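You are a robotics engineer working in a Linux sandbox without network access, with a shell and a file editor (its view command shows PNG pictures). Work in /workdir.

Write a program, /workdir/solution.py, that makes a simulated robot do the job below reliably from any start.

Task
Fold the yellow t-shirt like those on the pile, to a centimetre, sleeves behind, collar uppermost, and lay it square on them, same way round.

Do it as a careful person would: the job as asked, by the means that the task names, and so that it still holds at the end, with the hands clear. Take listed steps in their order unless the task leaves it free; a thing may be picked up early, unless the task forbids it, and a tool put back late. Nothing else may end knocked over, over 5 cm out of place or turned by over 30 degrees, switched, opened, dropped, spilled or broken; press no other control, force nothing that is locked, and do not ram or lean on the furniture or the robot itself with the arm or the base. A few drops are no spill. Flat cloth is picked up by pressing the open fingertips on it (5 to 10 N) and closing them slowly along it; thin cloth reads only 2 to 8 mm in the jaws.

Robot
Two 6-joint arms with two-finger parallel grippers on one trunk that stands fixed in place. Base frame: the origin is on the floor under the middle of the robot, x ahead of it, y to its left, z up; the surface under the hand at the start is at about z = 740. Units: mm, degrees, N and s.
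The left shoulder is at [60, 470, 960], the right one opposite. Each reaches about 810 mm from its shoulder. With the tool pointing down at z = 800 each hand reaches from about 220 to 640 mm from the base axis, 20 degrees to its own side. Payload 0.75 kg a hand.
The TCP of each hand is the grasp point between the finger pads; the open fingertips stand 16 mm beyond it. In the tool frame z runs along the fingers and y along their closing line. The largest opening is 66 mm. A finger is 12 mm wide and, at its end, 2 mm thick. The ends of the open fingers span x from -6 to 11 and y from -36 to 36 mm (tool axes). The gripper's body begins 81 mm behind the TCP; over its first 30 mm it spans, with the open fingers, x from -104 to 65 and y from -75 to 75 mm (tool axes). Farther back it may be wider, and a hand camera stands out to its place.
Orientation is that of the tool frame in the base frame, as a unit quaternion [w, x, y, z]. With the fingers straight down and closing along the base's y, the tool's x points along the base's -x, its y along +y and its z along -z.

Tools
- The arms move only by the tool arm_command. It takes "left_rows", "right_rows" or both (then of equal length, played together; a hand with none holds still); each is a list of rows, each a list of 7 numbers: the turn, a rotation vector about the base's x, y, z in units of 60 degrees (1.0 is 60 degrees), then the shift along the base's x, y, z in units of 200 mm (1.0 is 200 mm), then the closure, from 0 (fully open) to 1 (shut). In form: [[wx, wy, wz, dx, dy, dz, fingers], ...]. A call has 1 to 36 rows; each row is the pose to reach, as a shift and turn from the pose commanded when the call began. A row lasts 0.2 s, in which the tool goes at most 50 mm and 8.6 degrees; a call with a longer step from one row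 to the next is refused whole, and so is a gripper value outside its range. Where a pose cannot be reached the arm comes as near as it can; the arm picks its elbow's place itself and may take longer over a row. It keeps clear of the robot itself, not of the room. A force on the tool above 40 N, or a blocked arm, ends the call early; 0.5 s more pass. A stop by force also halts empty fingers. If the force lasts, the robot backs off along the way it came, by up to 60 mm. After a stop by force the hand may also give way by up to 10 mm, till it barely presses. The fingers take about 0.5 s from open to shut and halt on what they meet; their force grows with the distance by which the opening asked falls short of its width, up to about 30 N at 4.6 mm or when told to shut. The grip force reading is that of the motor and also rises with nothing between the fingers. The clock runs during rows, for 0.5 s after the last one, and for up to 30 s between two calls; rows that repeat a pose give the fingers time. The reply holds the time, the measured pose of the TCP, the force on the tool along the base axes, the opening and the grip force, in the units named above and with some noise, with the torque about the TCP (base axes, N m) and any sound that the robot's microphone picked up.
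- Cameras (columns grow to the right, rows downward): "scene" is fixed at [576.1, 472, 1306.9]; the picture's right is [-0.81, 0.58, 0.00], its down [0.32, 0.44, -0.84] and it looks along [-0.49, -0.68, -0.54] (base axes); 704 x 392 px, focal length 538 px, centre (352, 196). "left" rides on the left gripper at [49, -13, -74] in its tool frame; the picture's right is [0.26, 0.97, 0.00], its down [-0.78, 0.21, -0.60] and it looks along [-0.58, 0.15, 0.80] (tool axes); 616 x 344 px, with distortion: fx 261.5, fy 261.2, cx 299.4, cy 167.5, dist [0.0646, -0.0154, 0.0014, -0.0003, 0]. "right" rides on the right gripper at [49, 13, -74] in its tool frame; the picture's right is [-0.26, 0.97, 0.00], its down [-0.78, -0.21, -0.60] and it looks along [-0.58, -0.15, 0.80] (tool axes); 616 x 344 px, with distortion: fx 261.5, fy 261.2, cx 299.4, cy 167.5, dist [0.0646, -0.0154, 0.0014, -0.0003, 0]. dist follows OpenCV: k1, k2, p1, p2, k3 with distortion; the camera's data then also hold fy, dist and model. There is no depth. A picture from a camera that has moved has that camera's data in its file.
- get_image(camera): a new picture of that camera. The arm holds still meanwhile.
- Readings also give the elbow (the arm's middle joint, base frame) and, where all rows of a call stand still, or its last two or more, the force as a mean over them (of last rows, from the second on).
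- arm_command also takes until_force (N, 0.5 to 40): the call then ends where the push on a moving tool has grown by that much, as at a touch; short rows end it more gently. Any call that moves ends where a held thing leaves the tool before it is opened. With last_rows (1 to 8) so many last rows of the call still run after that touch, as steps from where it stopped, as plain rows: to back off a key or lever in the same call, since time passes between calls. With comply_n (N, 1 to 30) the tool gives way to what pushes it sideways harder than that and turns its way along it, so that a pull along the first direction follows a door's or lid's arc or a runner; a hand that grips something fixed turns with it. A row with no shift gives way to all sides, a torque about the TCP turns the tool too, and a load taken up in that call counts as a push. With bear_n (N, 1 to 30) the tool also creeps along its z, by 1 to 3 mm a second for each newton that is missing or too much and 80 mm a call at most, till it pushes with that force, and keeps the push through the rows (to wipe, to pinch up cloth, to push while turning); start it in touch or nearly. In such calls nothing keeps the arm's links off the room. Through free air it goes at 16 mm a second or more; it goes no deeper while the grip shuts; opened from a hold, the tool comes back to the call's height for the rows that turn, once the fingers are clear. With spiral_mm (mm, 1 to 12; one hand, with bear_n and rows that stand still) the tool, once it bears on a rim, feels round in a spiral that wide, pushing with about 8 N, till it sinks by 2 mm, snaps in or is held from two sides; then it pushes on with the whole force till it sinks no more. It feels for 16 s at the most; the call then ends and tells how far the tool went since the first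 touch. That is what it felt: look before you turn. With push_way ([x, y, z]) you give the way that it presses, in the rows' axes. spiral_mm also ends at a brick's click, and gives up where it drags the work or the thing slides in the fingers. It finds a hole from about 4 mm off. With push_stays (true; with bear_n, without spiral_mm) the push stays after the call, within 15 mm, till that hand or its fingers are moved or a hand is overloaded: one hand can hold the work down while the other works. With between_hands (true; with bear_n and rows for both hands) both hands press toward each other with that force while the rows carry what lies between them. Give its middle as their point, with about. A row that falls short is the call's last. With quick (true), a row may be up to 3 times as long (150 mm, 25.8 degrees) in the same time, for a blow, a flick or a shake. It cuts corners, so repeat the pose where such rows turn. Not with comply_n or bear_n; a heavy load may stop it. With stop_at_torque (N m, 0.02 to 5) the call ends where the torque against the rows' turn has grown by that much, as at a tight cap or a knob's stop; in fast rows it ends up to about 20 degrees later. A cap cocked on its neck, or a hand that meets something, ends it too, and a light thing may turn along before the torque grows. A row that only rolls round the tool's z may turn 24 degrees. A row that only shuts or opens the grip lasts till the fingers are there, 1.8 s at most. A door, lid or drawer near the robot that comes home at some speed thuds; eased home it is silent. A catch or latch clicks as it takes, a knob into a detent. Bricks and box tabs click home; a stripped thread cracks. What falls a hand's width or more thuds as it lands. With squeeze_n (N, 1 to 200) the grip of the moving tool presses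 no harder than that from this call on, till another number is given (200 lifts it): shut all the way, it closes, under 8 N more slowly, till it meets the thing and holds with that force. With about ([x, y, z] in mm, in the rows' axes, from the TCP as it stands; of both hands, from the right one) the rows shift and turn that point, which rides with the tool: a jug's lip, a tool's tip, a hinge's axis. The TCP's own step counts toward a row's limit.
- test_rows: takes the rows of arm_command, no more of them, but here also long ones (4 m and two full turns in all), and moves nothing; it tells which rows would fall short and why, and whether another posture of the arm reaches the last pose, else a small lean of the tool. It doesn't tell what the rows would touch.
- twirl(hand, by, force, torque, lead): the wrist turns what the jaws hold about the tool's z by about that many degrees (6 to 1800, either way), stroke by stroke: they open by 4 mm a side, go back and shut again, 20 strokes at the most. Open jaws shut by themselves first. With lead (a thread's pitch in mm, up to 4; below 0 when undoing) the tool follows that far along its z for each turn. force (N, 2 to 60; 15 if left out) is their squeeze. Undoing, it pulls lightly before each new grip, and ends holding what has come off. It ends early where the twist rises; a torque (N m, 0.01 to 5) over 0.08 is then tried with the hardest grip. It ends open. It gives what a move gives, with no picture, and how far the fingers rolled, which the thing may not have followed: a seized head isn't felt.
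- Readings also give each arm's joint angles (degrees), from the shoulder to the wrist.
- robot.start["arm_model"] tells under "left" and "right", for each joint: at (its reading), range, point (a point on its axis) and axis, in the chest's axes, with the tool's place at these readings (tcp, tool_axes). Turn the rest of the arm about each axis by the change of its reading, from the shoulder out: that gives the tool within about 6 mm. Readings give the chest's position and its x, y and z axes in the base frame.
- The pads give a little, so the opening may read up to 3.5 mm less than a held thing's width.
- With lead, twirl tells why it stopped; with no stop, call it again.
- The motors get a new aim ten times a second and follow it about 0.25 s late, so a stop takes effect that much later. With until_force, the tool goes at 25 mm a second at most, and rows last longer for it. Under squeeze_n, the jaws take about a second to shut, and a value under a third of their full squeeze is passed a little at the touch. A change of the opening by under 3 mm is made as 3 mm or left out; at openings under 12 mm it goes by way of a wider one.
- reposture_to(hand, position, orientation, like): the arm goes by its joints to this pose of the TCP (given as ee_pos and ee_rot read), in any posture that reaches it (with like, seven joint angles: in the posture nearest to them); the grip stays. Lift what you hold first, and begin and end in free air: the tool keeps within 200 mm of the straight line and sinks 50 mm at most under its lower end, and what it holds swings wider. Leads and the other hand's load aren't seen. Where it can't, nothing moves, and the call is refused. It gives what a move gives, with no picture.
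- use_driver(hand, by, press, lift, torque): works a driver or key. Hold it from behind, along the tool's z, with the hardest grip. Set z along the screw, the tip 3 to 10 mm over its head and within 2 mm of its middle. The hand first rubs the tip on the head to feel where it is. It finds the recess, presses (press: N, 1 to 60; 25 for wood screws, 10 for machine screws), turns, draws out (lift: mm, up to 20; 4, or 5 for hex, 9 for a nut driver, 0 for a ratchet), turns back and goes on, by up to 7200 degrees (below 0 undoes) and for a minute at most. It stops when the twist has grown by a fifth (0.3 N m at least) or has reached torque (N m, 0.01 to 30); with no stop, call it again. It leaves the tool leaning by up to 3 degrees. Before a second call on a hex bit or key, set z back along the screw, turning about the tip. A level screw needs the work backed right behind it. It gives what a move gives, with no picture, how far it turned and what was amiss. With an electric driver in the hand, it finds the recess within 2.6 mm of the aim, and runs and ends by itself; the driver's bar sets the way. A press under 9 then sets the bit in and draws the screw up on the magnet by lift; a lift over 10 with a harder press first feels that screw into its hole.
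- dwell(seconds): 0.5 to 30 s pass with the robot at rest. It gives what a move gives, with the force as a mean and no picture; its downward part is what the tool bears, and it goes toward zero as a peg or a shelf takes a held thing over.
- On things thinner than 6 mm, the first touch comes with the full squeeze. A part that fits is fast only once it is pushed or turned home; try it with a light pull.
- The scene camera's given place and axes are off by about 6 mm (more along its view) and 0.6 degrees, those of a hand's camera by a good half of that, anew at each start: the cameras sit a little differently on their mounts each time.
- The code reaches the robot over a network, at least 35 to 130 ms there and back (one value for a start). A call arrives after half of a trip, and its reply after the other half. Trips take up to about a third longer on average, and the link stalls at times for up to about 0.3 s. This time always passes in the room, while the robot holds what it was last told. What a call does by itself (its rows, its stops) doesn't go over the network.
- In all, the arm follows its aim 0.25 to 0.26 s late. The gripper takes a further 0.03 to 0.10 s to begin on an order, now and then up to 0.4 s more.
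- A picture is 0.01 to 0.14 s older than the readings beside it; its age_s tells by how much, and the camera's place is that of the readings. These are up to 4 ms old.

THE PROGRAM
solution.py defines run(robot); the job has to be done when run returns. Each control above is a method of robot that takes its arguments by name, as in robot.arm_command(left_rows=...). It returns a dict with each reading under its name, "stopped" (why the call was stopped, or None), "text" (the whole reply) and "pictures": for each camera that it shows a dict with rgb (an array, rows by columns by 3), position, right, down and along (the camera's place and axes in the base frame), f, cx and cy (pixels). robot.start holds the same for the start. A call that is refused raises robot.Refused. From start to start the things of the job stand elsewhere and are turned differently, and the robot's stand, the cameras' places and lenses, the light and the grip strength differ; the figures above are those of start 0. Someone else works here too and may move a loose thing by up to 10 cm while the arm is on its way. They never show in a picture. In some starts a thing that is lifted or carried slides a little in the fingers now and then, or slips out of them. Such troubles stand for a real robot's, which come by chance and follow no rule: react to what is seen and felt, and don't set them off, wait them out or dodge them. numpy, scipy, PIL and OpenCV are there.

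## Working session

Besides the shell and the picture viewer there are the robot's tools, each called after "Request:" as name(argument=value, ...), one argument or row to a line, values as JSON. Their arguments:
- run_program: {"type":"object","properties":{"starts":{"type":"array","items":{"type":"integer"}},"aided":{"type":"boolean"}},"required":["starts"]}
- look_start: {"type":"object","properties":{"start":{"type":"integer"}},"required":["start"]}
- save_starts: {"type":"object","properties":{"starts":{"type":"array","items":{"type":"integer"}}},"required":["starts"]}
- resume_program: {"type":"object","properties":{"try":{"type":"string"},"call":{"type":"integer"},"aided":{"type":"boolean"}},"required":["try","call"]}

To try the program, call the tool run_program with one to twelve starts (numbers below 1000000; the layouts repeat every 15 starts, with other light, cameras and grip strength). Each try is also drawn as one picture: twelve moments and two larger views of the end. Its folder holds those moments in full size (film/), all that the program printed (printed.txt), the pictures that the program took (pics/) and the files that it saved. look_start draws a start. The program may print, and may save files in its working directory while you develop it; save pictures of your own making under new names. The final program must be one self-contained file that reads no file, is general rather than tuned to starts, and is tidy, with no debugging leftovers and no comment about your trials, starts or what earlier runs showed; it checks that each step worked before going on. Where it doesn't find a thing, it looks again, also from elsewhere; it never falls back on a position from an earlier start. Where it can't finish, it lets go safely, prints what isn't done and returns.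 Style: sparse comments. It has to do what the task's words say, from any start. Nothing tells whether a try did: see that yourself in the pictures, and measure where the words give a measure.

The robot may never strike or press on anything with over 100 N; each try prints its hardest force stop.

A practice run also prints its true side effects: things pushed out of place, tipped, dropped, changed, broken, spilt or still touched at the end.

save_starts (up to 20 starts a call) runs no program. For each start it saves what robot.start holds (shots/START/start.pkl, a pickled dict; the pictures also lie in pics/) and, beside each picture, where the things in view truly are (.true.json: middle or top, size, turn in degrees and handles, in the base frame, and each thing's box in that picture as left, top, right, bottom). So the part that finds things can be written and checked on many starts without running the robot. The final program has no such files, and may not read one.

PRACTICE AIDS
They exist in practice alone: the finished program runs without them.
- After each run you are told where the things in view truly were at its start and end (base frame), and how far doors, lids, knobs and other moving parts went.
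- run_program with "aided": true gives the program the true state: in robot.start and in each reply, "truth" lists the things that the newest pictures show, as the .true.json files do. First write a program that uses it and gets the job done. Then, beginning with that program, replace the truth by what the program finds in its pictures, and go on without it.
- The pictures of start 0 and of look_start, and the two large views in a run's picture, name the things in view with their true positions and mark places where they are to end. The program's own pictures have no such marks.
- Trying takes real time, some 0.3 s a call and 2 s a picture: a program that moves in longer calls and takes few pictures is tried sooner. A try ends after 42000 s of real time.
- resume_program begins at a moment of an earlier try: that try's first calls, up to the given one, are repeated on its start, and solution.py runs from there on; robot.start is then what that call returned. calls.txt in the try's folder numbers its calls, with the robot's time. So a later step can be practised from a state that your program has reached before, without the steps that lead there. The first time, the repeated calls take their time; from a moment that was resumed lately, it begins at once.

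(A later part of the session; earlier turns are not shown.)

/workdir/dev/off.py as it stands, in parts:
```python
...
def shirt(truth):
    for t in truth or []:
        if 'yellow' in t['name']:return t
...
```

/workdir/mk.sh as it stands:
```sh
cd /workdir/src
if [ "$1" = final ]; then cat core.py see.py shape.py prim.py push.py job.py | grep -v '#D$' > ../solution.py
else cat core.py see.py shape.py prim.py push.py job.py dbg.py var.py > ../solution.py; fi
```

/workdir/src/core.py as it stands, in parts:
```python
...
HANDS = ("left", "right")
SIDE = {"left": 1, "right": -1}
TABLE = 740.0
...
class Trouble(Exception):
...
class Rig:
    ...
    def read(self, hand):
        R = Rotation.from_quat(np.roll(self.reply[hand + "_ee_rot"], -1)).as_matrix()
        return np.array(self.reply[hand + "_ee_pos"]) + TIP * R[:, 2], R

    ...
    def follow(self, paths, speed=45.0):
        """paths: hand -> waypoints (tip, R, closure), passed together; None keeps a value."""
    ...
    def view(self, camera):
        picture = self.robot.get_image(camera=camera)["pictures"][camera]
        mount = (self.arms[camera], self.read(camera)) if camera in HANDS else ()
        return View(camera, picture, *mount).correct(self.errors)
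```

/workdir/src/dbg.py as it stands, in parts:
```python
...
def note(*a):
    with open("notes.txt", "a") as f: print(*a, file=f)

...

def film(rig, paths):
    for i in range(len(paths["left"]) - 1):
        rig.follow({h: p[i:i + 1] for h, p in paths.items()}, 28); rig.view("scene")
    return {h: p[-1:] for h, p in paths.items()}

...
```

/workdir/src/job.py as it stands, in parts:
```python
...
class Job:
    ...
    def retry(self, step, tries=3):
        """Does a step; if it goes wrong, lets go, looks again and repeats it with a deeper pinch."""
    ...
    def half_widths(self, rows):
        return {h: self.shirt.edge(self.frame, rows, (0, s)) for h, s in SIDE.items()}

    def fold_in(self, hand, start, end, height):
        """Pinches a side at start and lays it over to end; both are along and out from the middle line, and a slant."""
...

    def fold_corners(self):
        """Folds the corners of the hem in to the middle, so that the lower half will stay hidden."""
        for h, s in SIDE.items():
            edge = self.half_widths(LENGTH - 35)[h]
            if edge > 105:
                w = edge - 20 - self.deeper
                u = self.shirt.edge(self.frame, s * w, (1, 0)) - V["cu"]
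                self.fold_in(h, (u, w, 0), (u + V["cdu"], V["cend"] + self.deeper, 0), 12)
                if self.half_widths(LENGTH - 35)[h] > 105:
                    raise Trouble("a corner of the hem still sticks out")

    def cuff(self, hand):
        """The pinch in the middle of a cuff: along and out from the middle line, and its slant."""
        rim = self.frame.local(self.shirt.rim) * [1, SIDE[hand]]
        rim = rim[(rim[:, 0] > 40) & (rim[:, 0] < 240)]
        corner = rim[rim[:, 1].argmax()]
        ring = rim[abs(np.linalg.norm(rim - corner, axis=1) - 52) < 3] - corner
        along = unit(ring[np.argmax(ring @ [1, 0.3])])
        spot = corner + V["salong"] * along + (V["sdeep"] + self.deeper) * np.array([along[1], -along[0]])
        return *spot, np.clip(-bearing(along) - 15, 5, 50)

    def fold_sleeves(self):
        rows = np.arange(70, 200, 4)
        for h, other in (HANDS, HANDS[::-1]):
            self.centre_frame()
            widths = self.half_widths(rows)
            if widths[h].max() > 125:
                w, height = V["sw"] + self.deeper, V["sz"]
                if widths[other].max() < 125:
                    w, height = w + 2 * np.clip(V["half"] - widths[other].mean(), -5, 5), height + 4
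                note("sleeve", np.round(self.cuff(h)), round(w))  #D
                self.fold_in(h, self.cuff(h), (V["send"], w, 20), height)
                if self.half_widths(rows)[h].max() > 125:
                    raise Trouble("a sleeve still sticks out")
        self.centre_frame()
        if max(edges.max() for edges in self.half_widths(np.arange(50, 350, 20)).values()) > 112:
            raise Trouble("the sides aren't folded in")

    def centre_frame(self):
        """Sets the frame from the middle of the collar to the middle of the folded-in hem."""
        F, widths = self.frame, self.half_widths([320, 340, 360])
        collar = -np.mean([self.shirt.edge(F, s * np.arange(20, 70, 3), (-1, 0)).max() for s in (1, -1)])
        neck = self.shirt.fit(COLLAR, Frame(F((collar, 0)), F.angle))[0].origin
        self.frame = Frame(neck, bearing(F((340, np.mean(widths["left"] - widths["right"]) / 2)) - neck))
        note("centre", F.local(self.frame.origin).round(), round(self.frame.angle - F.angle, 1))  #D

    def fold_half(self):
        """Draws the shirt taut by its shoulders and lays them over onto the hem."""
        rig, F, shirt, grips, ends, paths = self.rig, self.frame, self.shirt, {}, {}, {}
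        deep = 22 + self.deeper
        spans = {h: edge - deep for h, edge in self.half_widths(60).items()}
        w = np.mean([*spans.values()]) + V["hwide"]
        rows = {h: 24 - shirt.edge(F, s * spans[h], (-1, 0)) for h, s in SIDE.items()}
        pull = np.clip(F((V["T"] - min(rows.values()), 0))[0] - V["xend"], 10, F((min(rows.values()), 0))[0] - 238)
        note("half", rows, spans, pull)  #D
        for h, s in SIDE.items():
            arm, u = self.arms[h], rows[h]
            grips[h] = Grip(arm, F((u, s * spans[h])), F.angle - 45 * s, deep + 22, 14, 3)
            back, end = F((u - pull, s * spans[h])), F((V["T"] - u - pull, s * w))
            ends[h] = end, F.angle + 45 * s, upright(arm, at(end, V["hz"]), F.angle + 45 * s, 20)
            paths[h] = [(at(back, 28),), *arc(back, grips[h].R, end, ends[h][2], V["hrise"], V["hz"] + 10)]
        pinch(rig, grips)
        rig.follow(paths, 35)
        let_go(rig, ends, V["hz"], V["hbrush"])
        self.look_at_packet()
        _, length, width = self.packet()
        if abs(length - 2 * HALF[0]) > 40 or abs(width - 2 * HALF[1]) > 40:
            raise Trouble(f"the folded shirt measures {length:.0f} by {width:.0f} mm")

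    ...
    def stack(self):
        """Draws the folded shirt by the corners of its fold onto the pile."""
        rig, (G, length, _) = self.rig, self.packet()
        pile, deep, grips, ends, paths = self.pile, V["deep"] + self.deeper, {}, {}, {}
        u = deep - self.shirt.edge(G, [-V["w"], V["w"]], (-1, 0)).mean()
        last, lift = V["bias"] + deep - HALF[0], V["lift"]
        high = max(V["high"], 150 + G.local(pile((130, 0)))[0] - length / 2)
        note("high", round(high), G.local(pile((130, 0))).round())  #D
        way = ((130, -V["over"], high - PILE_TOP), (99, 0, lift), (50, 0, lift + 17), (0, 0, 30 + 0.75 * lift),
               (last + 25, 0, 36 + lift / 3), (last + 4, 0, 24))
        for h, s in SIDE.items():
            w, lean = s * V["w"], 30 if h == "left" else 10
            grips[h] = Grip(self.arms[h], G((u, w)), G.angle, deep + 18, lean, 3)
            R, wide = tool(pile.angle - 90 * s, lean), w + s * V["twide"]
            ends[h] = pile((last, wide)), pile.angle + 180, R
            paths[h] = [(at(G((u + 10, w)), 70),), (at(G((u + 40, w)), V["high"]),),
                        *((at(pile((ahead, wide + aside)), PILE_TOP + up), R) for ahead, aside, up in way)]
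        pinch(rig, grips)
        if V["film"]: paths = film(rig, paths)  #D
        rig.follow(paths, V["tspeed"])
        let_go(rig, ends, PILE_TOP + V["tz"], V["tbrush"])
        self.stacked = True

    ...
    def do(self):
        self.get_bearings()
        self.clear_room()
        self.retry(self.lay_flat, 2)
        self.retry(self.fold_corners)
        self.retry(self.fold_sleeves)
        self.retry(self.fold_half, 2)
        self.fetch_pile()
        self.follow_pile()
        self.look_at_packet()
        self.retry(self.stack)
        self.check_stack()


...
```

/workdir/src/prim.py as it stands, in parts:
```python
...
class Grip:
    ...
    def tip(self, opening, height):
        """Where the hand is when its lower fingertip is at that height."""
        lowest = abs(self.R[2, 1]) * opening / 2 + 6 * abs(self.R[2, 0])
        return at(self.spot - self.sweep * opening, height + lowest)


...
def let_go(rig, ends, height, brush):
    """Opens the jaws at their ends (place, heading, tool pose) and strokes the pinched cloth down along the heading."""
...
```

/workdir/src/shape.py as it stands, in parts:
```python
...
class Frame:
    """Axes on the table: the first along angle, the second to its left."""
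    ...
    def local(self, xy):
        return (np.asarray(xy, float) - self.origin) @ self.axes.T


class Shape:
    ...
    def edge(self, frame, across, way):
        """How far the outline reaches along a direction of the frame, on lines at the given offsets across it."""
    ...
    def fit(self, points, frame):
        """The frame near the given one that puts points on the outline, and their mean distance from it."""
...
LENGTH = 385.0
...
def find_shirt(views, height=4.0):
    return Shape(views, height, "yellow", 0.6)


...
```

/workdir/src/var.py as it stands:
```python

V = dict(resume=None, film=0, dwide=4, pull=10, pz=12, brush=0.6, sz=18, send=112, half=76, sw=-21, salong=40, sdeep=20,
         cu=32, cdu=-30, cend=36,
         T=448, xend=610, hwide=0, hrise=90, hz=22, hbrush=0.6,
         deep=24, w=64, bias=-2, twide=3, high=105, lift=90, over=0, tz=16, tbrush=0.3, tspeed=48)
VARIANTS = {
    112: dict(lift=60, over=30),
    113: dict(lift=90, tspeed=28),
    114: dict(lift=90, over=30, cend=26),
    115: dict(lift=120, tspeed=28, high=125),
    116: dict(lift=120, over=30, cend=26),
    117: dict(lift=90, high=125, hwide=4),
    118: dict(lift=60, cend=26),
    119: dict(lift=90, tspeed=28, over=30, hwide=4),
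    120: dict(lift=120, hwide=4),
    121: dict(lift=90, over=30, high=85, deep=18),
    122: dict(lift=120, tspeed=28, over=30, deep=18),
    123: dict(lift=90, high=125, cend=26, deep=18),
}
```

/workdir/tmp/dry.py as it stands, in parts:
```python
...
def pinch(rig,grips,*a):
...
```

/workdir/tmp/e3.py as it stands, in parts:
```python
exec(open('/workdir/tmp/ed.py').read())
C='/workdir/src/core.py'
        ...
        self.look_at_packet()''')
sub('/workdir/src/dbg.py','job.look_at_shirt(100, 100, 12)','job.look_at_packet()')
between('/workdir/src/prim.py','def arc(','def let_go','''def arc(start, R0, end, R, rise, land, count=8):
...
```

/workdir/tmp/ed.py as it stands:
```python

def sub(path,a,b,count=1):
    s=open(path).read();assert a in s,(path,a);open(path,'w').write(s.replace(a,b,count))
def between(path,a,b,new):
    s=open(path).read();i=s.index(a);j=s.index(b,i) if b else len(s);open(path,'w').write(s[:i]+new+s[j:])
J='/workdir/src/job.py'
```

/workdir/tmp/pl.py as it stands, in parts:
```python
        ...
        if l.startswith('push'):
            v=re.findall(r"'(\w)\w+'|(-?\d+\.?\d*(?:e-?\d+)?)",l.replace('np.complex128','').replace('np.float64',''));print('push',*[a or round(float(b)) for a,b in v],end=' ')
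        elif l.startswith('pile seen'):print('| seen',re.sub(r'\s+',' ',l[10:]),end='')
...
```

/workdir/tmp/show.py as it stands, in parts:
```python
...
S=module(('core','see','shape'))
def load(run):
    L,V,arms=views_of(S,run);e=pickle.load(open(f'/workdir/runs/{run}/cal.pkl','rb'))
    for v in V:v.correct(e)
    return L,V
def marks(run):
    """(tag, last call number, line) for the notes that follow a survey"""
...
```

View /workdir/tmp/a.png

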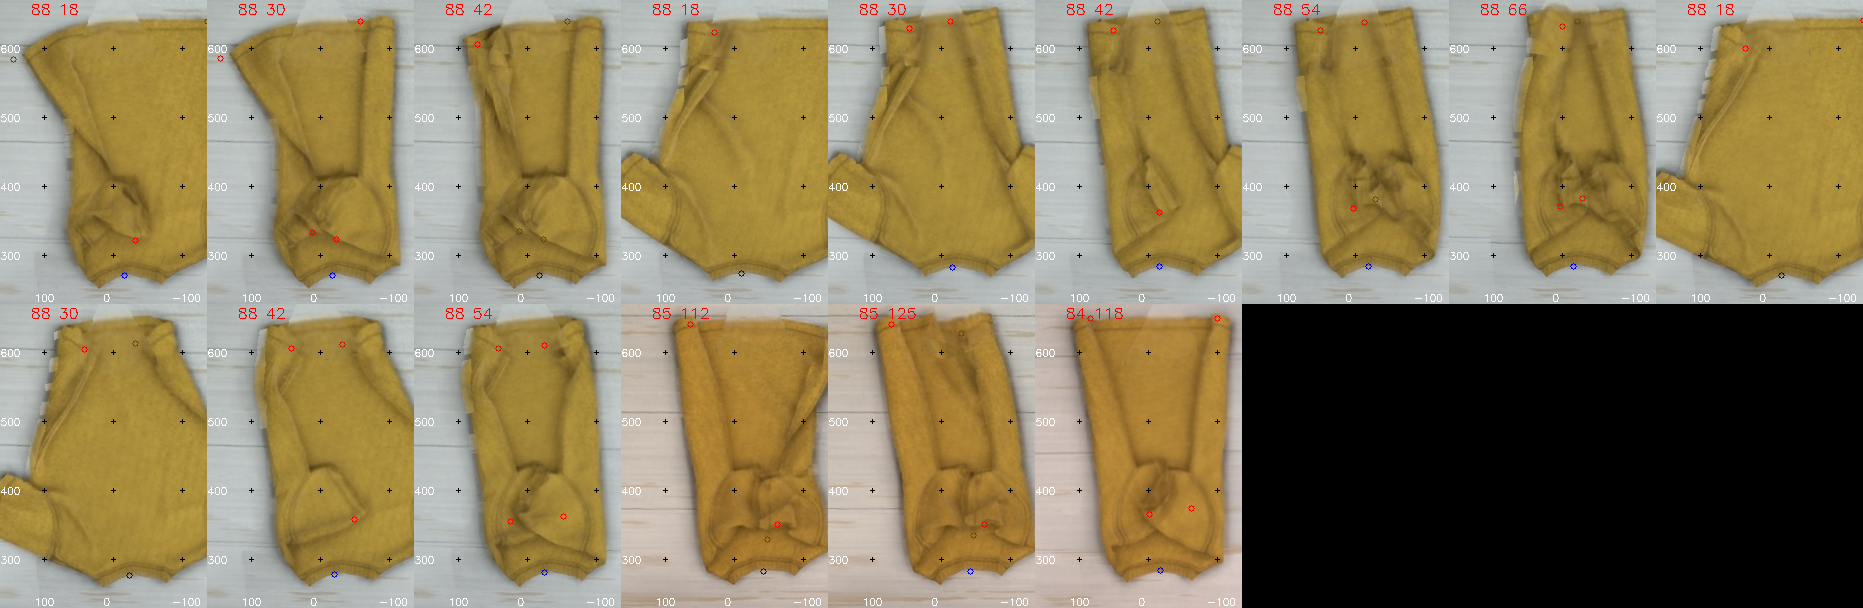

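```bash
cd /workdir; cp -r src old/src028; python - <<'EOP'
exec(open('/workdir/tmp/ed.py').read())
between(J,"    def fold_corners(self):","    def cuff(self, hand):","")
between(J,"    def fold_sleeves(self):","    def centre_frame(self):",'''    def fold_sleeves(self):
        rows = np.arange(70, 200, 4)
        for h, w, height in zip(HANDS, V["sw"], (18, 22)):
            if self.half_widths(rows)[h].max() > 125:
                note("sleeve", np.round(self.cuff(h)), round(w))  #D
                self.fold_in(h, self.cuff(h), (V["send"], w + self.deeper, 20), height)
                if self.half_widths(rows)[h].max() > 125:
                    raise Trouble("a sleeve still sticks out")

    def fold_hem(self):
        """Folds the lower sides in a little farther than the upper ones, so that they will stay hidden."""
        rows = np.arange(290, 361, 5)
        for h, s in SIDE.items():
            widest = self.half_widths(rows)[h].max()
            if widest > 84:
                u = min(self.shirt.edge(self.frame, s * (widest - 25), (1, 0)), LENGTH) - V["hemu"]
                w = self.half_widths(u)[h] - 19 - self.deeper
                note("tuck", round(u), round(w))  #D
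                self.fold_in(h, (u, w, 0), (LENGTH + 5 - V["hemu"], min(2 * V["hemw"] - w, w - V["roll"]), 0), 14)
        self.centre_frame()
        if max(edges.max() for edges in self.half_widths(np.arange(50, 361, 10)).values()) > V["widest"]:
            raise Trouble("the sides aren't folded in")

''')
sub(J,'''        self.retry(self.fold_corners)
        self.retry(self.fold_sleeves)
''','''        self.retry(self.fold_sleeves)
        self.retry(self.fold_hem)
''')
sub(J,'''        pinch(rig, grips)
        rig.follow(paths, 35)
        let_go(rig, ends, V["hz"]''','''        pinch(rig, grips)
        if V["film"]: paths = film(rig, paths, F)  #D
        rig.follow(paths, V["hspeed"])
        let_go(rig, ends, V["hz"]''')
sub(J,'''        if V["film"]: paths = film(rig, paths)  #D''','''        if V["film"] > 1: paths = film(rig, paths, pile)  #D''')
sub('/workdir/src/dbg.py','''def film(rig, paths):
    for i in range(len(paths["left"]) - 1):
        rig.follow({h: p[i:i + 1] for h, p in paths.items()}, 28); rig.view("scene")''','''def film(rig, paths, F):
    for i in range(-1, len(paths["left"]) - 1):
        if i >= 0: rig.follow({h: p[i:i + 1] for h, p in paths.items()}, 28)
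        rig.view("scene")
        for t in SPY.log[-1].get("truth") or []:
            if "yellow" in t["name"]:
                note("FILM", [(*F.local(rig.tip(h)[:2]).round(), round(rig.tip(h)[2] - TABLE)) for h in HANDS], F.local(np.array(t["own_corners"])[:, :2]).round().astype(int).tolist(), F.local(t["neck"][:2]).round())''')
open('/workdir/src/var.py','w').write('''
V = dict(resume=None, film=0, dwide=4, pull=10, pz=12, brush=0.6, sz=18, send=112, sw=(-18, -26), salong=40, sdeep=20,
         hemu=38, hemw=72, roll=42, widest=104,
         T=448, xend=610, hwide=0, hrise=90, hz=22, hbrush=0.6, hspeed=35,
         deep=24, w=64, bias=-2, twide=3, high=105, lift=90, over=0, tz=16, tbrush=0.3, tspeed=40)
VARIANTS = {
    120: dict(resume=("028_start120", "check_flat fold_sleeves fold_hem fold_half"), film=1, frame=((257, -5), 3), pile=((333, -369), -3)),
}
''')
EOP
sh mk.sh; grep -nE '^(flat|hem|\[7[0-9]\]|\[6[0-9]\]|home|SHIFT|pile seen)' runs/028_start120/notes.txt | cut -c1-150; python tmp/show.py 8 2.0 flat $(cd runs; ls -d 028_*)
```

```text
7:home [ 336.90458802 -367.82137498] -2.589195010853558
9:SHIFTED -58
21:hem [536.  32.] 0.8 2.3 0.0
22:SHIFTED -58
23:hem [536.  32.] 0.8 2.3 0.0
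33:hem [650.  30.] 1.2 2.1 0.0
34:hem [650.  30.] 1.2 2.1 0.0
44:hem [613.  39.] 5.6 1.5 0.0
51:[62] t=117.3 r=6 rows=12 | l [ 226   26 1058] F[-3  8 -3] o66.0 | r [ 286 -301 1073] F[5 4 3] o66.0
53:hem [604.  37.] 6.8 4.5 0.0
54:flat [227. -13.] 7.6 5.5
55:hem [604.  37.] 6.8 4.5 0.0
56:[65] t=122.6 r=11 rows=12 | l [559 160 868] F[-9  7  0] o38.4 | r [ 593 -113  858] F[-10  -8   0] o38.4
57:[66] t=123.8 r=2 rows=3 | l [562 159 789] F[2 0 2] o38.4 | r [ 595 -113  778] F[1 1 2] o38.4
58:[67] t=125.2 r=15 rows=4 | l [564 156 741] F[-2  2  8] o38.1 | r [ 600 -109  740] F[-6 -5 14] o38.1
59:[68] t=127.1 r=43 rows=7 | l [557 143 748] F[ 6 -4 -5] o2.2 | r [590 -97 741] F[ 8  6 -2] o2.5
60:[69] t=128.1 r=23 rows=2 | l [599 137 756] F[-10   7   2] o2.2 | r [ 602 -105  742] F[5 4 1] o2.5
61:[70] t=130.1 r=41 rows=7 | l [608 157 817] F[ 2 -2 -4] o26.4 | r [ 610 -131  805] F[ 2  1 -4] o26.4
62:[71] t=133.5 r=8 rows=14 | l [ 431  202 1068] F[11 -7  4] o66.0 | r [ 486 -221 1036] F[13  7  3] o66.0
63:[74] t=136.7 r=7 rows=12 | l [ 209  -16 1038] F[-4 11 -5] o66.0 | r [ 355 -324 1070] F[7 3 4] o66.0
65:hem [631.  26.] 2.0 2.8 0.0
66:hem [631.  26.] 2.0 2.8 0.0
67:flat [251.   9.] 2.7 5.0
68:[77] t=141.4 r=11 rows=11 | l [586 160 868] F[-10   8   0] o38.1 | r [ 323 -378 1038] F[6 3 2] o66.0
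69:[78] t=142.6 r=3 rows=3 | l [588 158 790] F[ 1 -1  3] o38.1
70:[79] t=144.0 r=18 rows=4 | l [590 156 743] F[-3  1  7] o38.1
133:pile seen [ 335. -370.] -3 1.3 1.0
141:pile seen [ 337. -249.] 9 1.2 1.0
143:SHIFTED -12
145:pile seen [ 337. -249.] 10 1.2 1.0
168:pile seen [ 337. -253.] 10 4.8 1.0
176:pile seen [ 337. -384.] 2 5.4 1.0
178:SHIFTED -4
```

View /workdir/tmp/a.png

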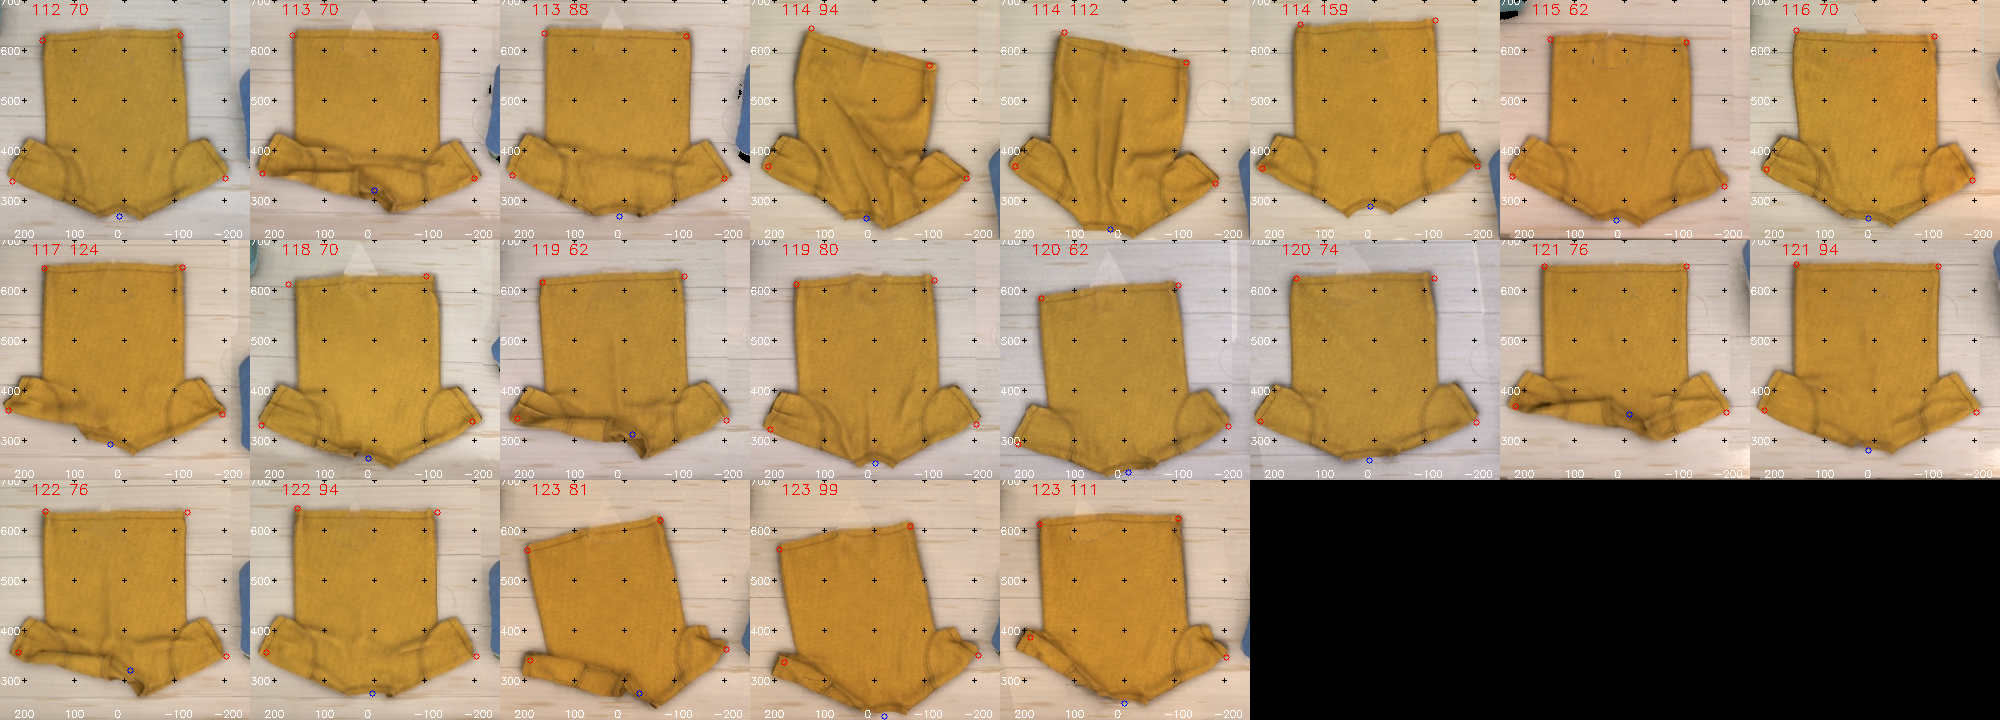

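Request:
resume_program(
  try="028_start120",
  call=76,
  aided=true,
)

```text
start 120: the program ran to its end; ended at 259 s after 87 calls; force stops 0; side effects: none; picture: runs/029_start120/film.png
truly, at the start (base frame, mm): small yellow t-shirt middle [336.0, 7.0, 763.0], its own corners (two of the hem, then the upper outer ends) [[245.0, 19.0, 742.0], [291.0, -60.0, 755.0], [357.0, -94.0, 751.0], [338.0, 114.0, 741.0]], the middle of its top edge [425.0, -61.0, 754.0], 24% lying open; folded small t-shirt middle [333.0, -369.0, 791.0], turned -93.0 degrees; folded small t-shirt middle [334.0, -365.0, 770.0], turned -92.0 degrees; folded small t-shirt middle [328.0, -370.0, 750.0], turned -94.0 degrees
truly, at the end (base frame, mm): small yellow t-shirt middle [520.0, 11.0, 753.0], its own corners (two of the hem, then the upper outer ends) [[592.0, 44.0, 746.0], [588.0, -46.0, 747.0], [529.0, 12.0, 744.0], [552.0, -2.0, 755.0]], the middle of its top edge [616.0, 25.0, 742.0], 31% lying open; folded small t-shirt middle [333.0, -369.0, 791.0], turned -93.0 degrees; folded small t-shirt middle [334.0, -365.0, 770.0], turned -92.0 degrees; folded small t-shirt middle [328.0, -370.0, 750.0], turned -94.0 degrees
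```

```bash
cd /workdir; grep -E '^(flat|sleeve|tuck|widths|centre|half|FILM|packet|   truth|   STOP|   !!)' runs/029_start120/notes.txt | sed -E 's/np.float64//g' | cut -c1-190; WIDE=1 python tmp/show.py 5 1.2 widths,packet0 029_start120
```

```text
   truth {'corners': [[624, -119, 752], [623, 157, 747], [334, 233, 745], [335, -202, 746]], 'top_z': 761, 'own_corners': [[623, 157, 747], [624, -119, 752], [335, -202, 746], [337, 229, 752
flat [250.  11.] 1.9 6.0
sleeve [122. 180.  21.] -18
   truth {'corners': [[624, -119, 752], [621, 112, 746], [269, 96, 750], [335, -202, 746]], 'top_z': 765, 'own_corners': [[624, 90, 747], [624, -119, 752], [335, -202, 746], [339, -32, 758]]
widths [82.5 80.5 78.5 80.5 86.5 86.5] [139.  214.5 135.  133.  137.5 133. ]
sleeve [119. 177.  19.] -26
   truth {'corners': [[617, -85, 755], [622, 110, 746], [268, 97, 749], [271, -72, 754]], 'top_z': 767, 'own_corners': [[625, 87, 747], [616, -63, 759], [323, 56, 758], [340, -28, 757]], 'li
widths [84.5 82.5 80.5 82.5 88.5 88.5] [ 81.5  81.   79.   85.   91.5 103. ]
tuck 342 70
   truth {'corners': [[636, 58, 753], [286, 108, 749], [271, -63, 754], [615, -100, 754]], 'top_z': 773, 'own_corners': [[634, 24, 747], [618, -76, 759], [336, 60, 759], [345, -25, 757]], 'l
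widths [92.  88.5 78.5 66.5 46.  42.5] [ 73.5  77.   81.   89.  101.5 115. ]
tuck 334 94
   truth {'corners': [[646, -52, 748], [639, 95, 742], [287, 98, 749], [287, -73, 753]], 'top_z': 770, 'own_corners': [[643, 51, 749], [637, -24, 746], [351, 48, 759], [357, -33, 754]], 'lie
widths [82.5 82.5 78.5 76.5 74.  70. ] [83.  87.  87.  85.  77.5 70. ]
centre [22.  1.] -0.3
half {'left': (35.0), 'right': (35.5)} {'left': (62.5), 'right': (65.0)} 69.0771342790544
FILM [((30.0), (68.0), 16), ((30.0), (-69.0), 16)] [[369, 27], [361, -48], [75, 36], [77, -44]] [0. 6.]
FILM [((-35.0), (68.0), 23), ((-37.0), (-73.0), 20)] [[311, 23], [301, -52], [12, 32], [13, -45]] [-63.   6.]
FILM [((-25.0), (66.0), 54), ((-28.0), (-71.0), 52)] [[310, 23], [300, -52], [16, 33], [13, -42]] [-59.   6.]
FILM [((6.0), (70.0), 76), ((4.0), (-74.0), 75)] [[310, 23], [301, -52], [42, 32], [26, -38]] [-27.   5.]
FILM [((57.0), (67.0), 103), ((54.0), (-73.0), 99)] [[310, 23], [301, -53], [114, 8], [75, -36]] [20.  3.]
FILM [((118.0), (66.0), 118), ((116.0), (-71.0), 117)] [[310, 23], [301, -53], [173, -9], [142, -21]] [80.  2.]
FILM [((184.0), (66.0), 116), ((181.0), (-71.0), 115)] [[310, 23], [301, -54], [203, -5], [190, -19]] [144.  -1.]
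FILM [((246.0), (65.0), 105), ((242.0), (-70.0), 105)] [[310, 23], [300, -58], [224, -7], [233, -22]] [207.  -2.]
FILM [((296.0), (66.0), 85), ((292.0), (-70.0), 84)] [[310, 23], [302, -65], [243, -6], [262, -23]] [255.  -2.]
   truth {'corners': [[623, -60, 750], [605, 104, 751], [429, 95, 757], [450, -93, 757]], 'top_z': 780, 'own_corners': [[592, 44, 746], [588, -46, 747], [529, 12, 744], [552, -2, 755]], 'lie
packet [528.  15.] L 188 W 189 [87.5 92.5 91. ] [88.  95.  92.5] [87.5 90.5 94.  99.5 98.5] [102.   98.5  97.5  90.   89. ]
```

View /workdir/tmp/a.png

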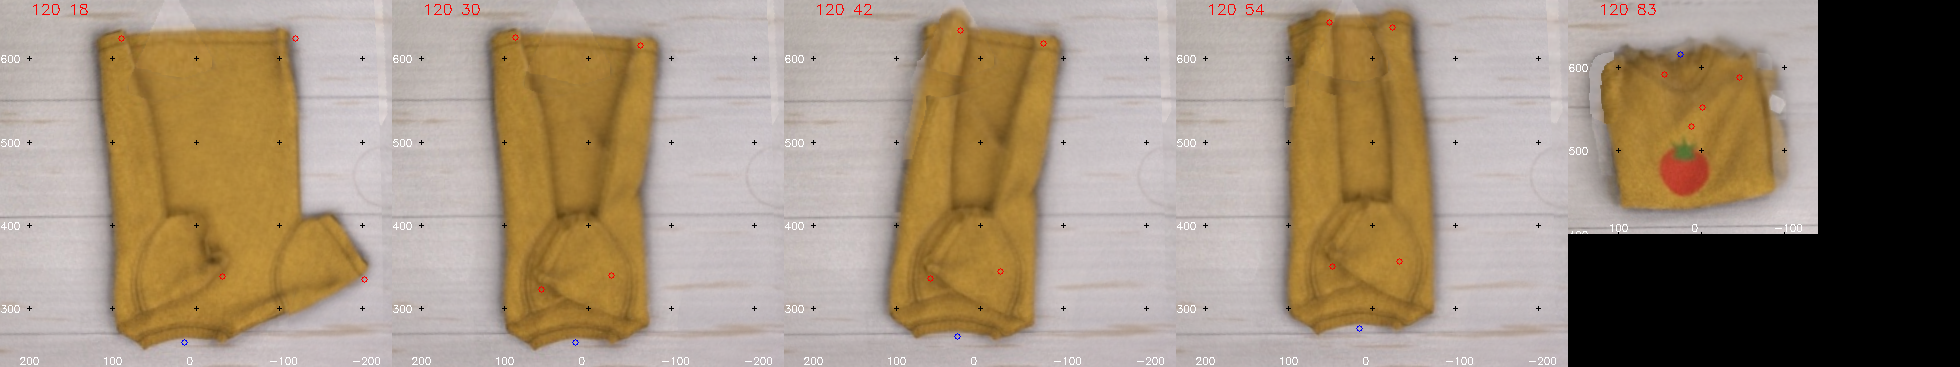

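```bash
cd /workdir; cat > tmp/sh.py <<'EOP'
import sys,os;sys.argv=sys.argv;sys.path.insert(0,'/workdir/tmp')
from show import *
ws=np.array([170,150,130,110,90,70,50,30,10]);ws=np.r_[ws,-ws[::-1]]
T=np.interp(abs(ws),[0,25,47,115,222],[12,10,0,40,95])
print('     ',' '.join('%4d'%w for w in ws))
for run in sys.argv[1:]:
    L,V=load(run)
    for t,n,l in marks(run):
        if t!='flat':continue
        W=[v for v in V if n-3<=v.n<=n+2 and v.camera!='scene'];sh=S.find_shirt(W)
        E=S.Frame(sh.middle,0);E,gap=sh.fit(S.BODY,S.Frame(E((np.median(sh.edge(E,[-60,0,60],(1,0))),0)),0))
        d=385-sh.edge(E,ws,(-1,0))-T
        print(run[9:],n,' '.join('%4d'%x for x in d),l.split()[-1])
EOP
python tmp/sh.py $(cd runs; ls -d 028_* 025_*)
```

```text
       170  150  130  110   90   70   50   30   10  -10  -30  -50  -70  -90 -110 -130 -150 -170
100 62    3    5    6    9   12   18   24   15    6    5   12    9    6    4    3    1    2    0 4.0
101 70    5    6    8   10   14   17   21    7   11   14   16   12    7    3    1    0   -2   -1 6.1
102 70   36   35   38   39   41   44   46   35   33   33   31   14    7    3    0    0    0    5 8.7
102 88    6    6    6   10   12   13   16    0    0    6    9    9    3    0   -1    0    0    3 4.7
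102 100    7    9    7    9   10   11   14    5    5   10   13    6    7    4    2    1    2    4 3.2
103 70    5    6    8    8    9   10   16    6   10    9    6   14   11    9    5    3    1    0 4.6
104 62   20   24   28   30   36   38   41   20    9   12   14   11   -4   -4   -5   -4   -4   -4 5.8
105 62   12   12   12   14   18   26   32   16   12   10    9    6    4    0   -1   -2   -2   -2 7.2
105 74   14   14   13   16   21   28   35   20   16   11   10   10    3    1   -1   -3   -4   -6 6.2
106 87    5    8   10   13   20   25   34   26   27   13    7    1    0    1    1    1    1    4 6.9
107 87    8    7    8   11   14   19   27   14    8    6   11    9    6    4    2    1    2    0 4.3
108 81    7   10   12   15   21   25   31   21    8   10   12   12    0   -1   -3   -3   -3   -3 6.4
109 62    1    4    8   12   17   22   27   23   18   16   15   14    7    4    1    1    0   -1 5.1
110 62    1    4    4    5    5    7    7    1    3    4    4   11    8    3    2   -1   -2   -3 4.0
111 70   19   17   20   22   27   32   35   17    4    7   14   14   -7   -5   -6   -4   -2   -1 6.0
112 70    7    9   10   14   16   17   20    7   11   13    8    9    8    5    2    1   -1   -2 5.4
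113 70   23   32   36   38   43   49   57   48   41   39   34   23   19    4    3    2    1   -1 9.3
113 88    3    3    5    6   11   13   16    6    9   11   14   13    5    3    0    0    0   -1 3.3Traceback (most recent call last):
  File "/workdir/tmp/sh.py", line 12, in <module>
    d=385-sh.edge(E,ws,(-1,0))-T
          ~~~~~~~^^^^^^^^^^^^^
  File "S", line 463, in edge
S.Trouble: the shirt doesn't lie where it should
```

```bash
cd /workdir; sed -i 's/        d=385-sh.edge(E,ws,(-1,0))-T/        try:d=385-sh.edge(E,ws,(-1,0))-T\n        except S.Trouble:continue/' tmp/sh.py; python tmp/sh.py $(cd runs; ls -d 028_* | tail -10); TOP=1 python tmp/show.py 4 1.05 flat-1 025_start100 025_start104 025_start106 025_start108 025_start110 025_start111 028_start116 028_start117 028_start118 028_start120 028_start115 028_start122
```

```text
       170  150  130  110   90   70   50   30   10  -10  -30  -50  -70  -90 -110 -130 -150 -170
114 112   28   30   32   32   37   41   42   27    7    3   13   21   10   -5   -1    6   14   23 8.9
114 159    4    4    6    4    2    2    1    6    5    4   -1    8    8    5    0   -2   -4   -4 2.8
115 62   16   16   14   14   17   19   21   11   12   10    6   12   12    9    6    4    1   -2 5.9
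116 70   20   21   24   26   26   27   27   10    5    3    5    4   -3   -2   -3   -3   -2   -4 4.5
117 124   15   21   29   36   47   43   36   24   14    8    1   13    9    5    2   -1   -3   -2 6.8
118 70    5    4    7    9   15   21   31   27   20    3   -2    9    6    4    2   -1   -4   -5 5.7
119 62   26   34   36   38   43   47   54   45   40   38   24   16    7    4    3    2   -3   -6 9.5
119 80    4    6    7   11   14   19   22    6    0    5    3    4    5    4    2    2    0   -3 4.7
120 62    5    7    9   11   11   12   13    5    5    7   10   16   13    8    3    0   -2   -3 5.5
120 74    6    7   10   10   11   13   15   10    8    9   14   19   15    8    4    1   -1   -4 5.0
121 76   27   34   39   43   49   58   68   57   52   50   47   43   25    9    4    1    1    0 13.1
121 94    2    4    6    8   13   18   24   13   14    4    4    7    5    3    1    0   -2   -2 4.1
122 76   22   31   38   42   45   50   56   49   37   39   30   15    7    3    3    2    1    0 9.5
122 94    4    7    8   12   15   18   23    9    7   12   15   14    8    4    3    2    3    3 4.7
123 81   52   51   50   51   52   51   52   44   42   29   20    9    4    0    1    0   -3   -3 9.1
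123 99   48   48   45   42   43   40   40   23   12    7    9    9    3    1   -1    0   -1   -3 6.8
123 111   40   42   40   38   37   37   40   21   14    5    8   10    0    0   -4   -2   -3   -4 5.4
```

View /workdir/tmp/a.png

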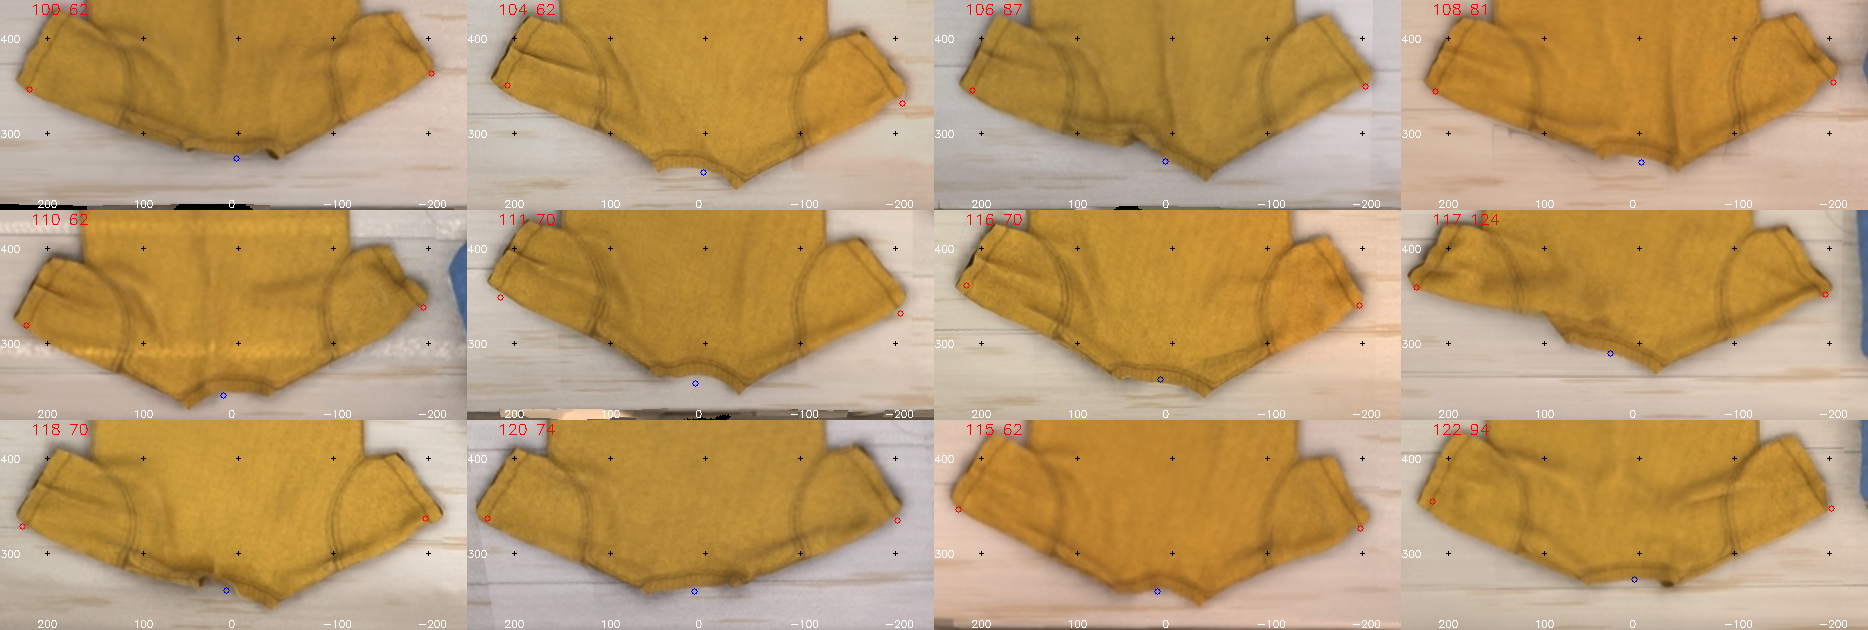

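```bash
cd /workdir; grep -A60 -m1 '^high' runs/028_start123/notes.txt | grep -vE '^   truth' | cut -c1-150 | head -32; echo; sed -n '/^packet/,$p' runs/028_start121/notes.txt | grep -E '^(push|pile seen|SHIFT|   pile|packet)' | cut -c1-150; grep -E '^(push|SHIFT|place|home)' runs/028_start121/notes.txt | head -8| cut -c1-150; grep -B3 -A2 '^resync' runs/028_start122/notes.txt runs/028_start120/notes.txt -h| cut -c1-190
```

```text
high 125 [ -51. -218.]
[196] t=362.0 r=9 rows=12 | l [451  88 882] F[ 1 -1  3] o35.9 | r [469 -40 864] F[-7 -7  0] o35.6
[197] t=363.2 r=2 rows=3 | l [451  86 797] F[1 0 3] o35.9 | r [468 -41 782] F[2 2 2] o35.6
[198] t=364.6 r=22 rows=4 | l [451  88 747] F[-1  2  7] o36.2 | r [472 -38 745] F[-7 -7 15] o35.1
[199] t=365.6 r=26 rows=7 | l [448  87 747] F[-1  0  0] o17.6 | r [478 -37 747] F[8 8 4] o11.9
   STOPPED stopped in row 2 (left hand): the force on the tool passed its limit at 40 N (the readings are from after the stop); the commanded pose is 
[200] t=368.0 r=38 rows=7 | l [448  88 887] F[ 0  0 -5] o32.9 | r [477 -36 879] F[-1  0 -4] o32.9
[201] t=370.3 r=5 rows=8 | l [ 422  213 1078] F[ 4 -3  1] o65.6 | r [ 488 -208 1043] F[13  8  6] o65.9
[204] t=373.8 r=8 rows=12 | l [ 200   -6 1044] F[-5 13 -7] o65.6 | r [ 353 -321 1076] F[6 3 4] o65.9
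packet [546.  37.] L 189 W 164 [78.  91.5 99. ] [97.5 87.  82.5] [71.5 79.  85.  86.5 87. ] [97.  95.  78.  72.5 68. ]
high 125 [ -55. -221.]
[207] t=378.0 r=9 rows=12 | l [463  97 879] F[-3  2  1] o40.2 | r [478 -38 866] F[-9 -7  0] o40.2
[208] t=379.3 r=3 rows=3 | l [464  94 800] F[ 1 -1  2] o40.2 | r [480 -35 788] F[1 1 3] o40.2
[209] t=380.7 r=23 rows=4 | l [462  92 747] F[-7  8 11] o40.8 | r [481 -34 744] F[1 0 9] o40.0
[210] t=381.9 r=33 rows=7 | l [456  90 746] F[-3  3  5] o14.3 | r [487 -30 746] F[8 9 2] o9.2
   STOPPED stopped in row 3 (left hand): the force on the tool passed its limit at 53 N (the readings are from after the stop); the commanded pose is 
[211] t=384.0 r=54 rows=7 | l [456  92 886] F[ 0  1 -4] o32.9 | r [486 -32 877] F[ 2  0 -4] o33.2
[212] t=386.2 r=5 rows=8 | l [ 425  214 1081] F[ 2 -2  1] o65.9 | r [ 487 -208 1043] F[13  8  5] o65.9
[215] t=389.6 r=7 rows=12 | l [ 204   -4 1044] F[-4 13 -7] o65.9 | r [ 355 -321 1080] F[6 4 4] o65.9
packet [547.  38.] L 185 W 163 [76.5 91.5 98. ] [94.5 85.  81.5] [69.  78.  83.5 87.5 87. ] [96.  95.5 81.5 71.5 67. ]
high 125 [ -56. -222.]
[218] t=393.7 r=9 rows=12 | l [472  98 880] F[-2  1  1] o43.5 | r [484 -36 867] F[-8 -7  1] o43.5
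[219] t=394.9 r=3 rows=3 | l [474  94 796] F[2 0 2] o43.5 | r [485 -33 788] F[0 1 2] o43.5
[220] t=396.4 r=20 rows=4 | l [471  94 747] F[-4  4  8] o43.7 | r [483 -32 743] F[-7 -6 12] o43.2
[221] t=399.1 r=59 rows=7 | l [487  99 760] F[1 0 0] o0.3 | r [499 -31 746] F[1 2 1] o7.8
   STOPPED stopped in row 7 (left hand): the held thing left the tool; the commanded pose is now the measured one
[222] t=401.4 r=36 rows=7 | l [486 101 887] F[ 1  0 -4] o33.2 | r [503 -29 874] F[ 1  1 -5] o32.7
[223] t=402.8 r=3 rows=4 | l [485 102 886] F[ 1  0 -5] o33.2 | r [506 -28 881] F[-1 -2 -3] o32.7
[224] t=405.7 r=6 rows=11 | l [ 328  375 1046] F[ 5 -2  1] o33.2 | r [ 336 -268 1110] F[7 6 4] o65.9
pile seen [ 396. -218.] 13 1.2 1.0
   pile [(394, -216, 13), (396, -212, 13), (391, -215, 11)]
push right (391.5-126.8j) (429.8-219.2j) 273.5 (403.6-307.6j) -5.5

packet [539.  10.] L 186 W 175 [89.  90.  87.5] [98.5 87.5 95. ] [88.5 88.5 89.  87.5 86.5] [93.  91.  84.5 84.  81.5]
packet [539.  10.] L 186 W 175 [89.  90.  87.5] [98.5 87.5 95. ] [88.5 88.5 89.  87.5 86.5] [93.  91.  84.5 84.  81.5]
pile seen [ 593. -344.] 10 1.4 1.0
   pile [(592, -342, 10), (592, -335, 11), (587, -337, 9)]
push right (653.5-424.4j) (670.7-325.9j) 116.7 (570.5-294.1j) 43.3
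pile seen [ 574. -290.] 43 1.5 1.0
   pile [(571, -288, 43), (571, -299, 40), (569, -304, 37)]
push right (646.8-344.9j) (527.1-308.9j) 126.6 (506.9-215.5j) 30.0
pile seen [ 517. -210.] 35 1.5 1.0
   pile [(514, -209, 34), (515, -215, 32), (512, -219, 28)]
SHIFTED 27
pile seen [ 517. -210.] 35 1.4 1.0
   pile [(514, -209, 34), (515, -215, 32), (512, -219, 28)]
push right (401.5-217j) (446.8-185.7j) 23.4 (550.4-195.6j) 12.2
pile seen [ 558. -207.] 17 1.3 1.0
   pile [(556, -206, 16), (553, -205, 15), (549, -210, 12)]
push right (540.5-306.4j) (549.4-269.5j) 100.9 (552.9-179.3j) 5.3
pile seen [ 556. -176.] 12 1.3 1.0
   pile [(553, -174, 13), (551, -173, 11), (546, -178, 8)]
SHIFTED -3
home [ 545.28189368 -160.14105715] 12.700878952676504
place 25
push right (512-75.4j) (560-190.8j) 284.4 (581.8-277.9j) 16.2
push right (547.6-200.3j) (576.2-247.3j) 282.6 (592.4-335.9j) 13.9
SHIFTED -22
SHIFTED -22
push right (653.5-424.4j) (670.7-325.9j) 116.7 (570.5-294.1j) 43.3
push right (646.8-344.9j) (527.1-308.9j) 126.6 (506.9-215.5j) 30.0
   !! right hand out of reach, approached as far as the arm can: row 20 (row 20: joint 6 at its end (1 is at the shoulder); short by 7.0 mm and 9.0 degrees)
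[166] t=316.8 r=2 rows=3 | l [ 338  378 1039] F[1 0 0] o65.9 | r [ 562 -241  882] F[14  3 -2] o0.0
   !! right hand out of reach, approached as far as the arm can: row 1 (row 1: joint 6 at its end (1 is at the shoulder); short by 3.0 mm and 7.0 degrees)
resync right [-2. -1. -6.] t: 317.6 left_ee_pos: [337.7, 378.0, 1055.3] left_ee_rot: [0.016, 0.182, 0.983, 
[168] t=318.4 r=2 rows=5 | r [ 562 -242  882] F[0 0 2] o0.0
   !! right hand out of reach, approached as far as the arm can: row 1 (row 1: joint 6 at its end (1 is at the shoulder); short by 14.0 mm and 6.0 degrees)
--
   !! right hand out of reach, approached as far as the arm can: row 1 (row 1: joint 6 at its end (1 is at the shoulder); short by 13.0 mm and 6.0 degrees)
[182] t=331.8 r=8 rows=4 | r [ 470 -226  818] F[10  4 -3] o0.0
[183] t=335.8 r=9 rows=17 | l [ 338  379 1040] F[ 2 -1  0] o65.9 | r [ 281 -247 1087] F[5 5 3] o65.9
resync right [-1.  1. -5.] t: 336.8 left_ee_pos: [337.5, 378.4, 1055.8] left_ee_rot: [0.017, 0.181, 0.983, 
pile seen [ 365. -191.] -12 1.2 1.0
   pile [(364, -197, -13), (365, -198, -12), (365, -200, -13)]
--
[205] t=371.1 r=69 rows=14 | l [308 -89 815] F[ 5 -8  0] o2.9 | r [ 278 -218  829] F[1 0 2] o1.8
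[206] t=373.1 r=50 rows=7 | l [279 -84 884] F[ 0 -1 -4] o25.9 | r [ 251 -216  900] F[ 0  1 -5] o26.6
[207] t=375.3 r=8 rows=8 | l [ 339   21 1056] F[  8 -12   5] o65.9 | r [ 417 -325 1103] F[-6 -3 -5] o65.9
resync left [  3.  -2. -19.] t: 376.2 left_ee_pos: [336.8, 27.8, 1063.1] left_ee_rot: [0.04, 0.859, 0.509, -0
[211] t=378.0 r=4 rows=5 | l [ 506   23 1028] F[-8  8 -4] o65.9 | r [ 260 -284 1102] F[3 4 3] o65.9
packet [ 375. -157.] L 203 W 201 [92.5 96.  99. ] [108.5 105.   92. ] [ 96.  105.5 102.5 104.5 105.5] [113.5 105.5  96.   91.   84.5]
--
   !! right hand out of reach, approached as far as the arm can: row 1 (row 1: joint 2 at its end (1 is at the shoulder); short by 19.0 mm and 3.0 degrees)
[133] t=236.8 r=23 rows=2 | l [627 128 826] F[ 8 -4 -4] o26.7 | r [673 -37 802] F[ 0  0 -5] o26.4
[134] t=239.5 r=7 rows=10 | l [ 513  271 1041] F[12 -6  3] o66.0 | r [ 590 -261  978] F[ 4  1 -1] o66.0
resync right [  1.  -1. -22.] t: 240.3 left_ee_pos: [513.6, 272.2, 1057.1] left_ee_rot: [0.003, 0.776, 0.631, 
[138] t=243.4 r=7 rows=12 | l [ 361   14 1026] F[  8 -14   4] o66.0 | r [ 509 -295 1053] F[-3 -1 -5] o66.0
   truth {'corners': [[654, -24, 751], [599, 128, 749], [448, 91, 762], [495, -72, 753]], 'top_z': 785, 'own_corners': [[593, 29, 749], [588, 41, 753], [532, 49, 748], [585, 17, 766]], 'lies
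```

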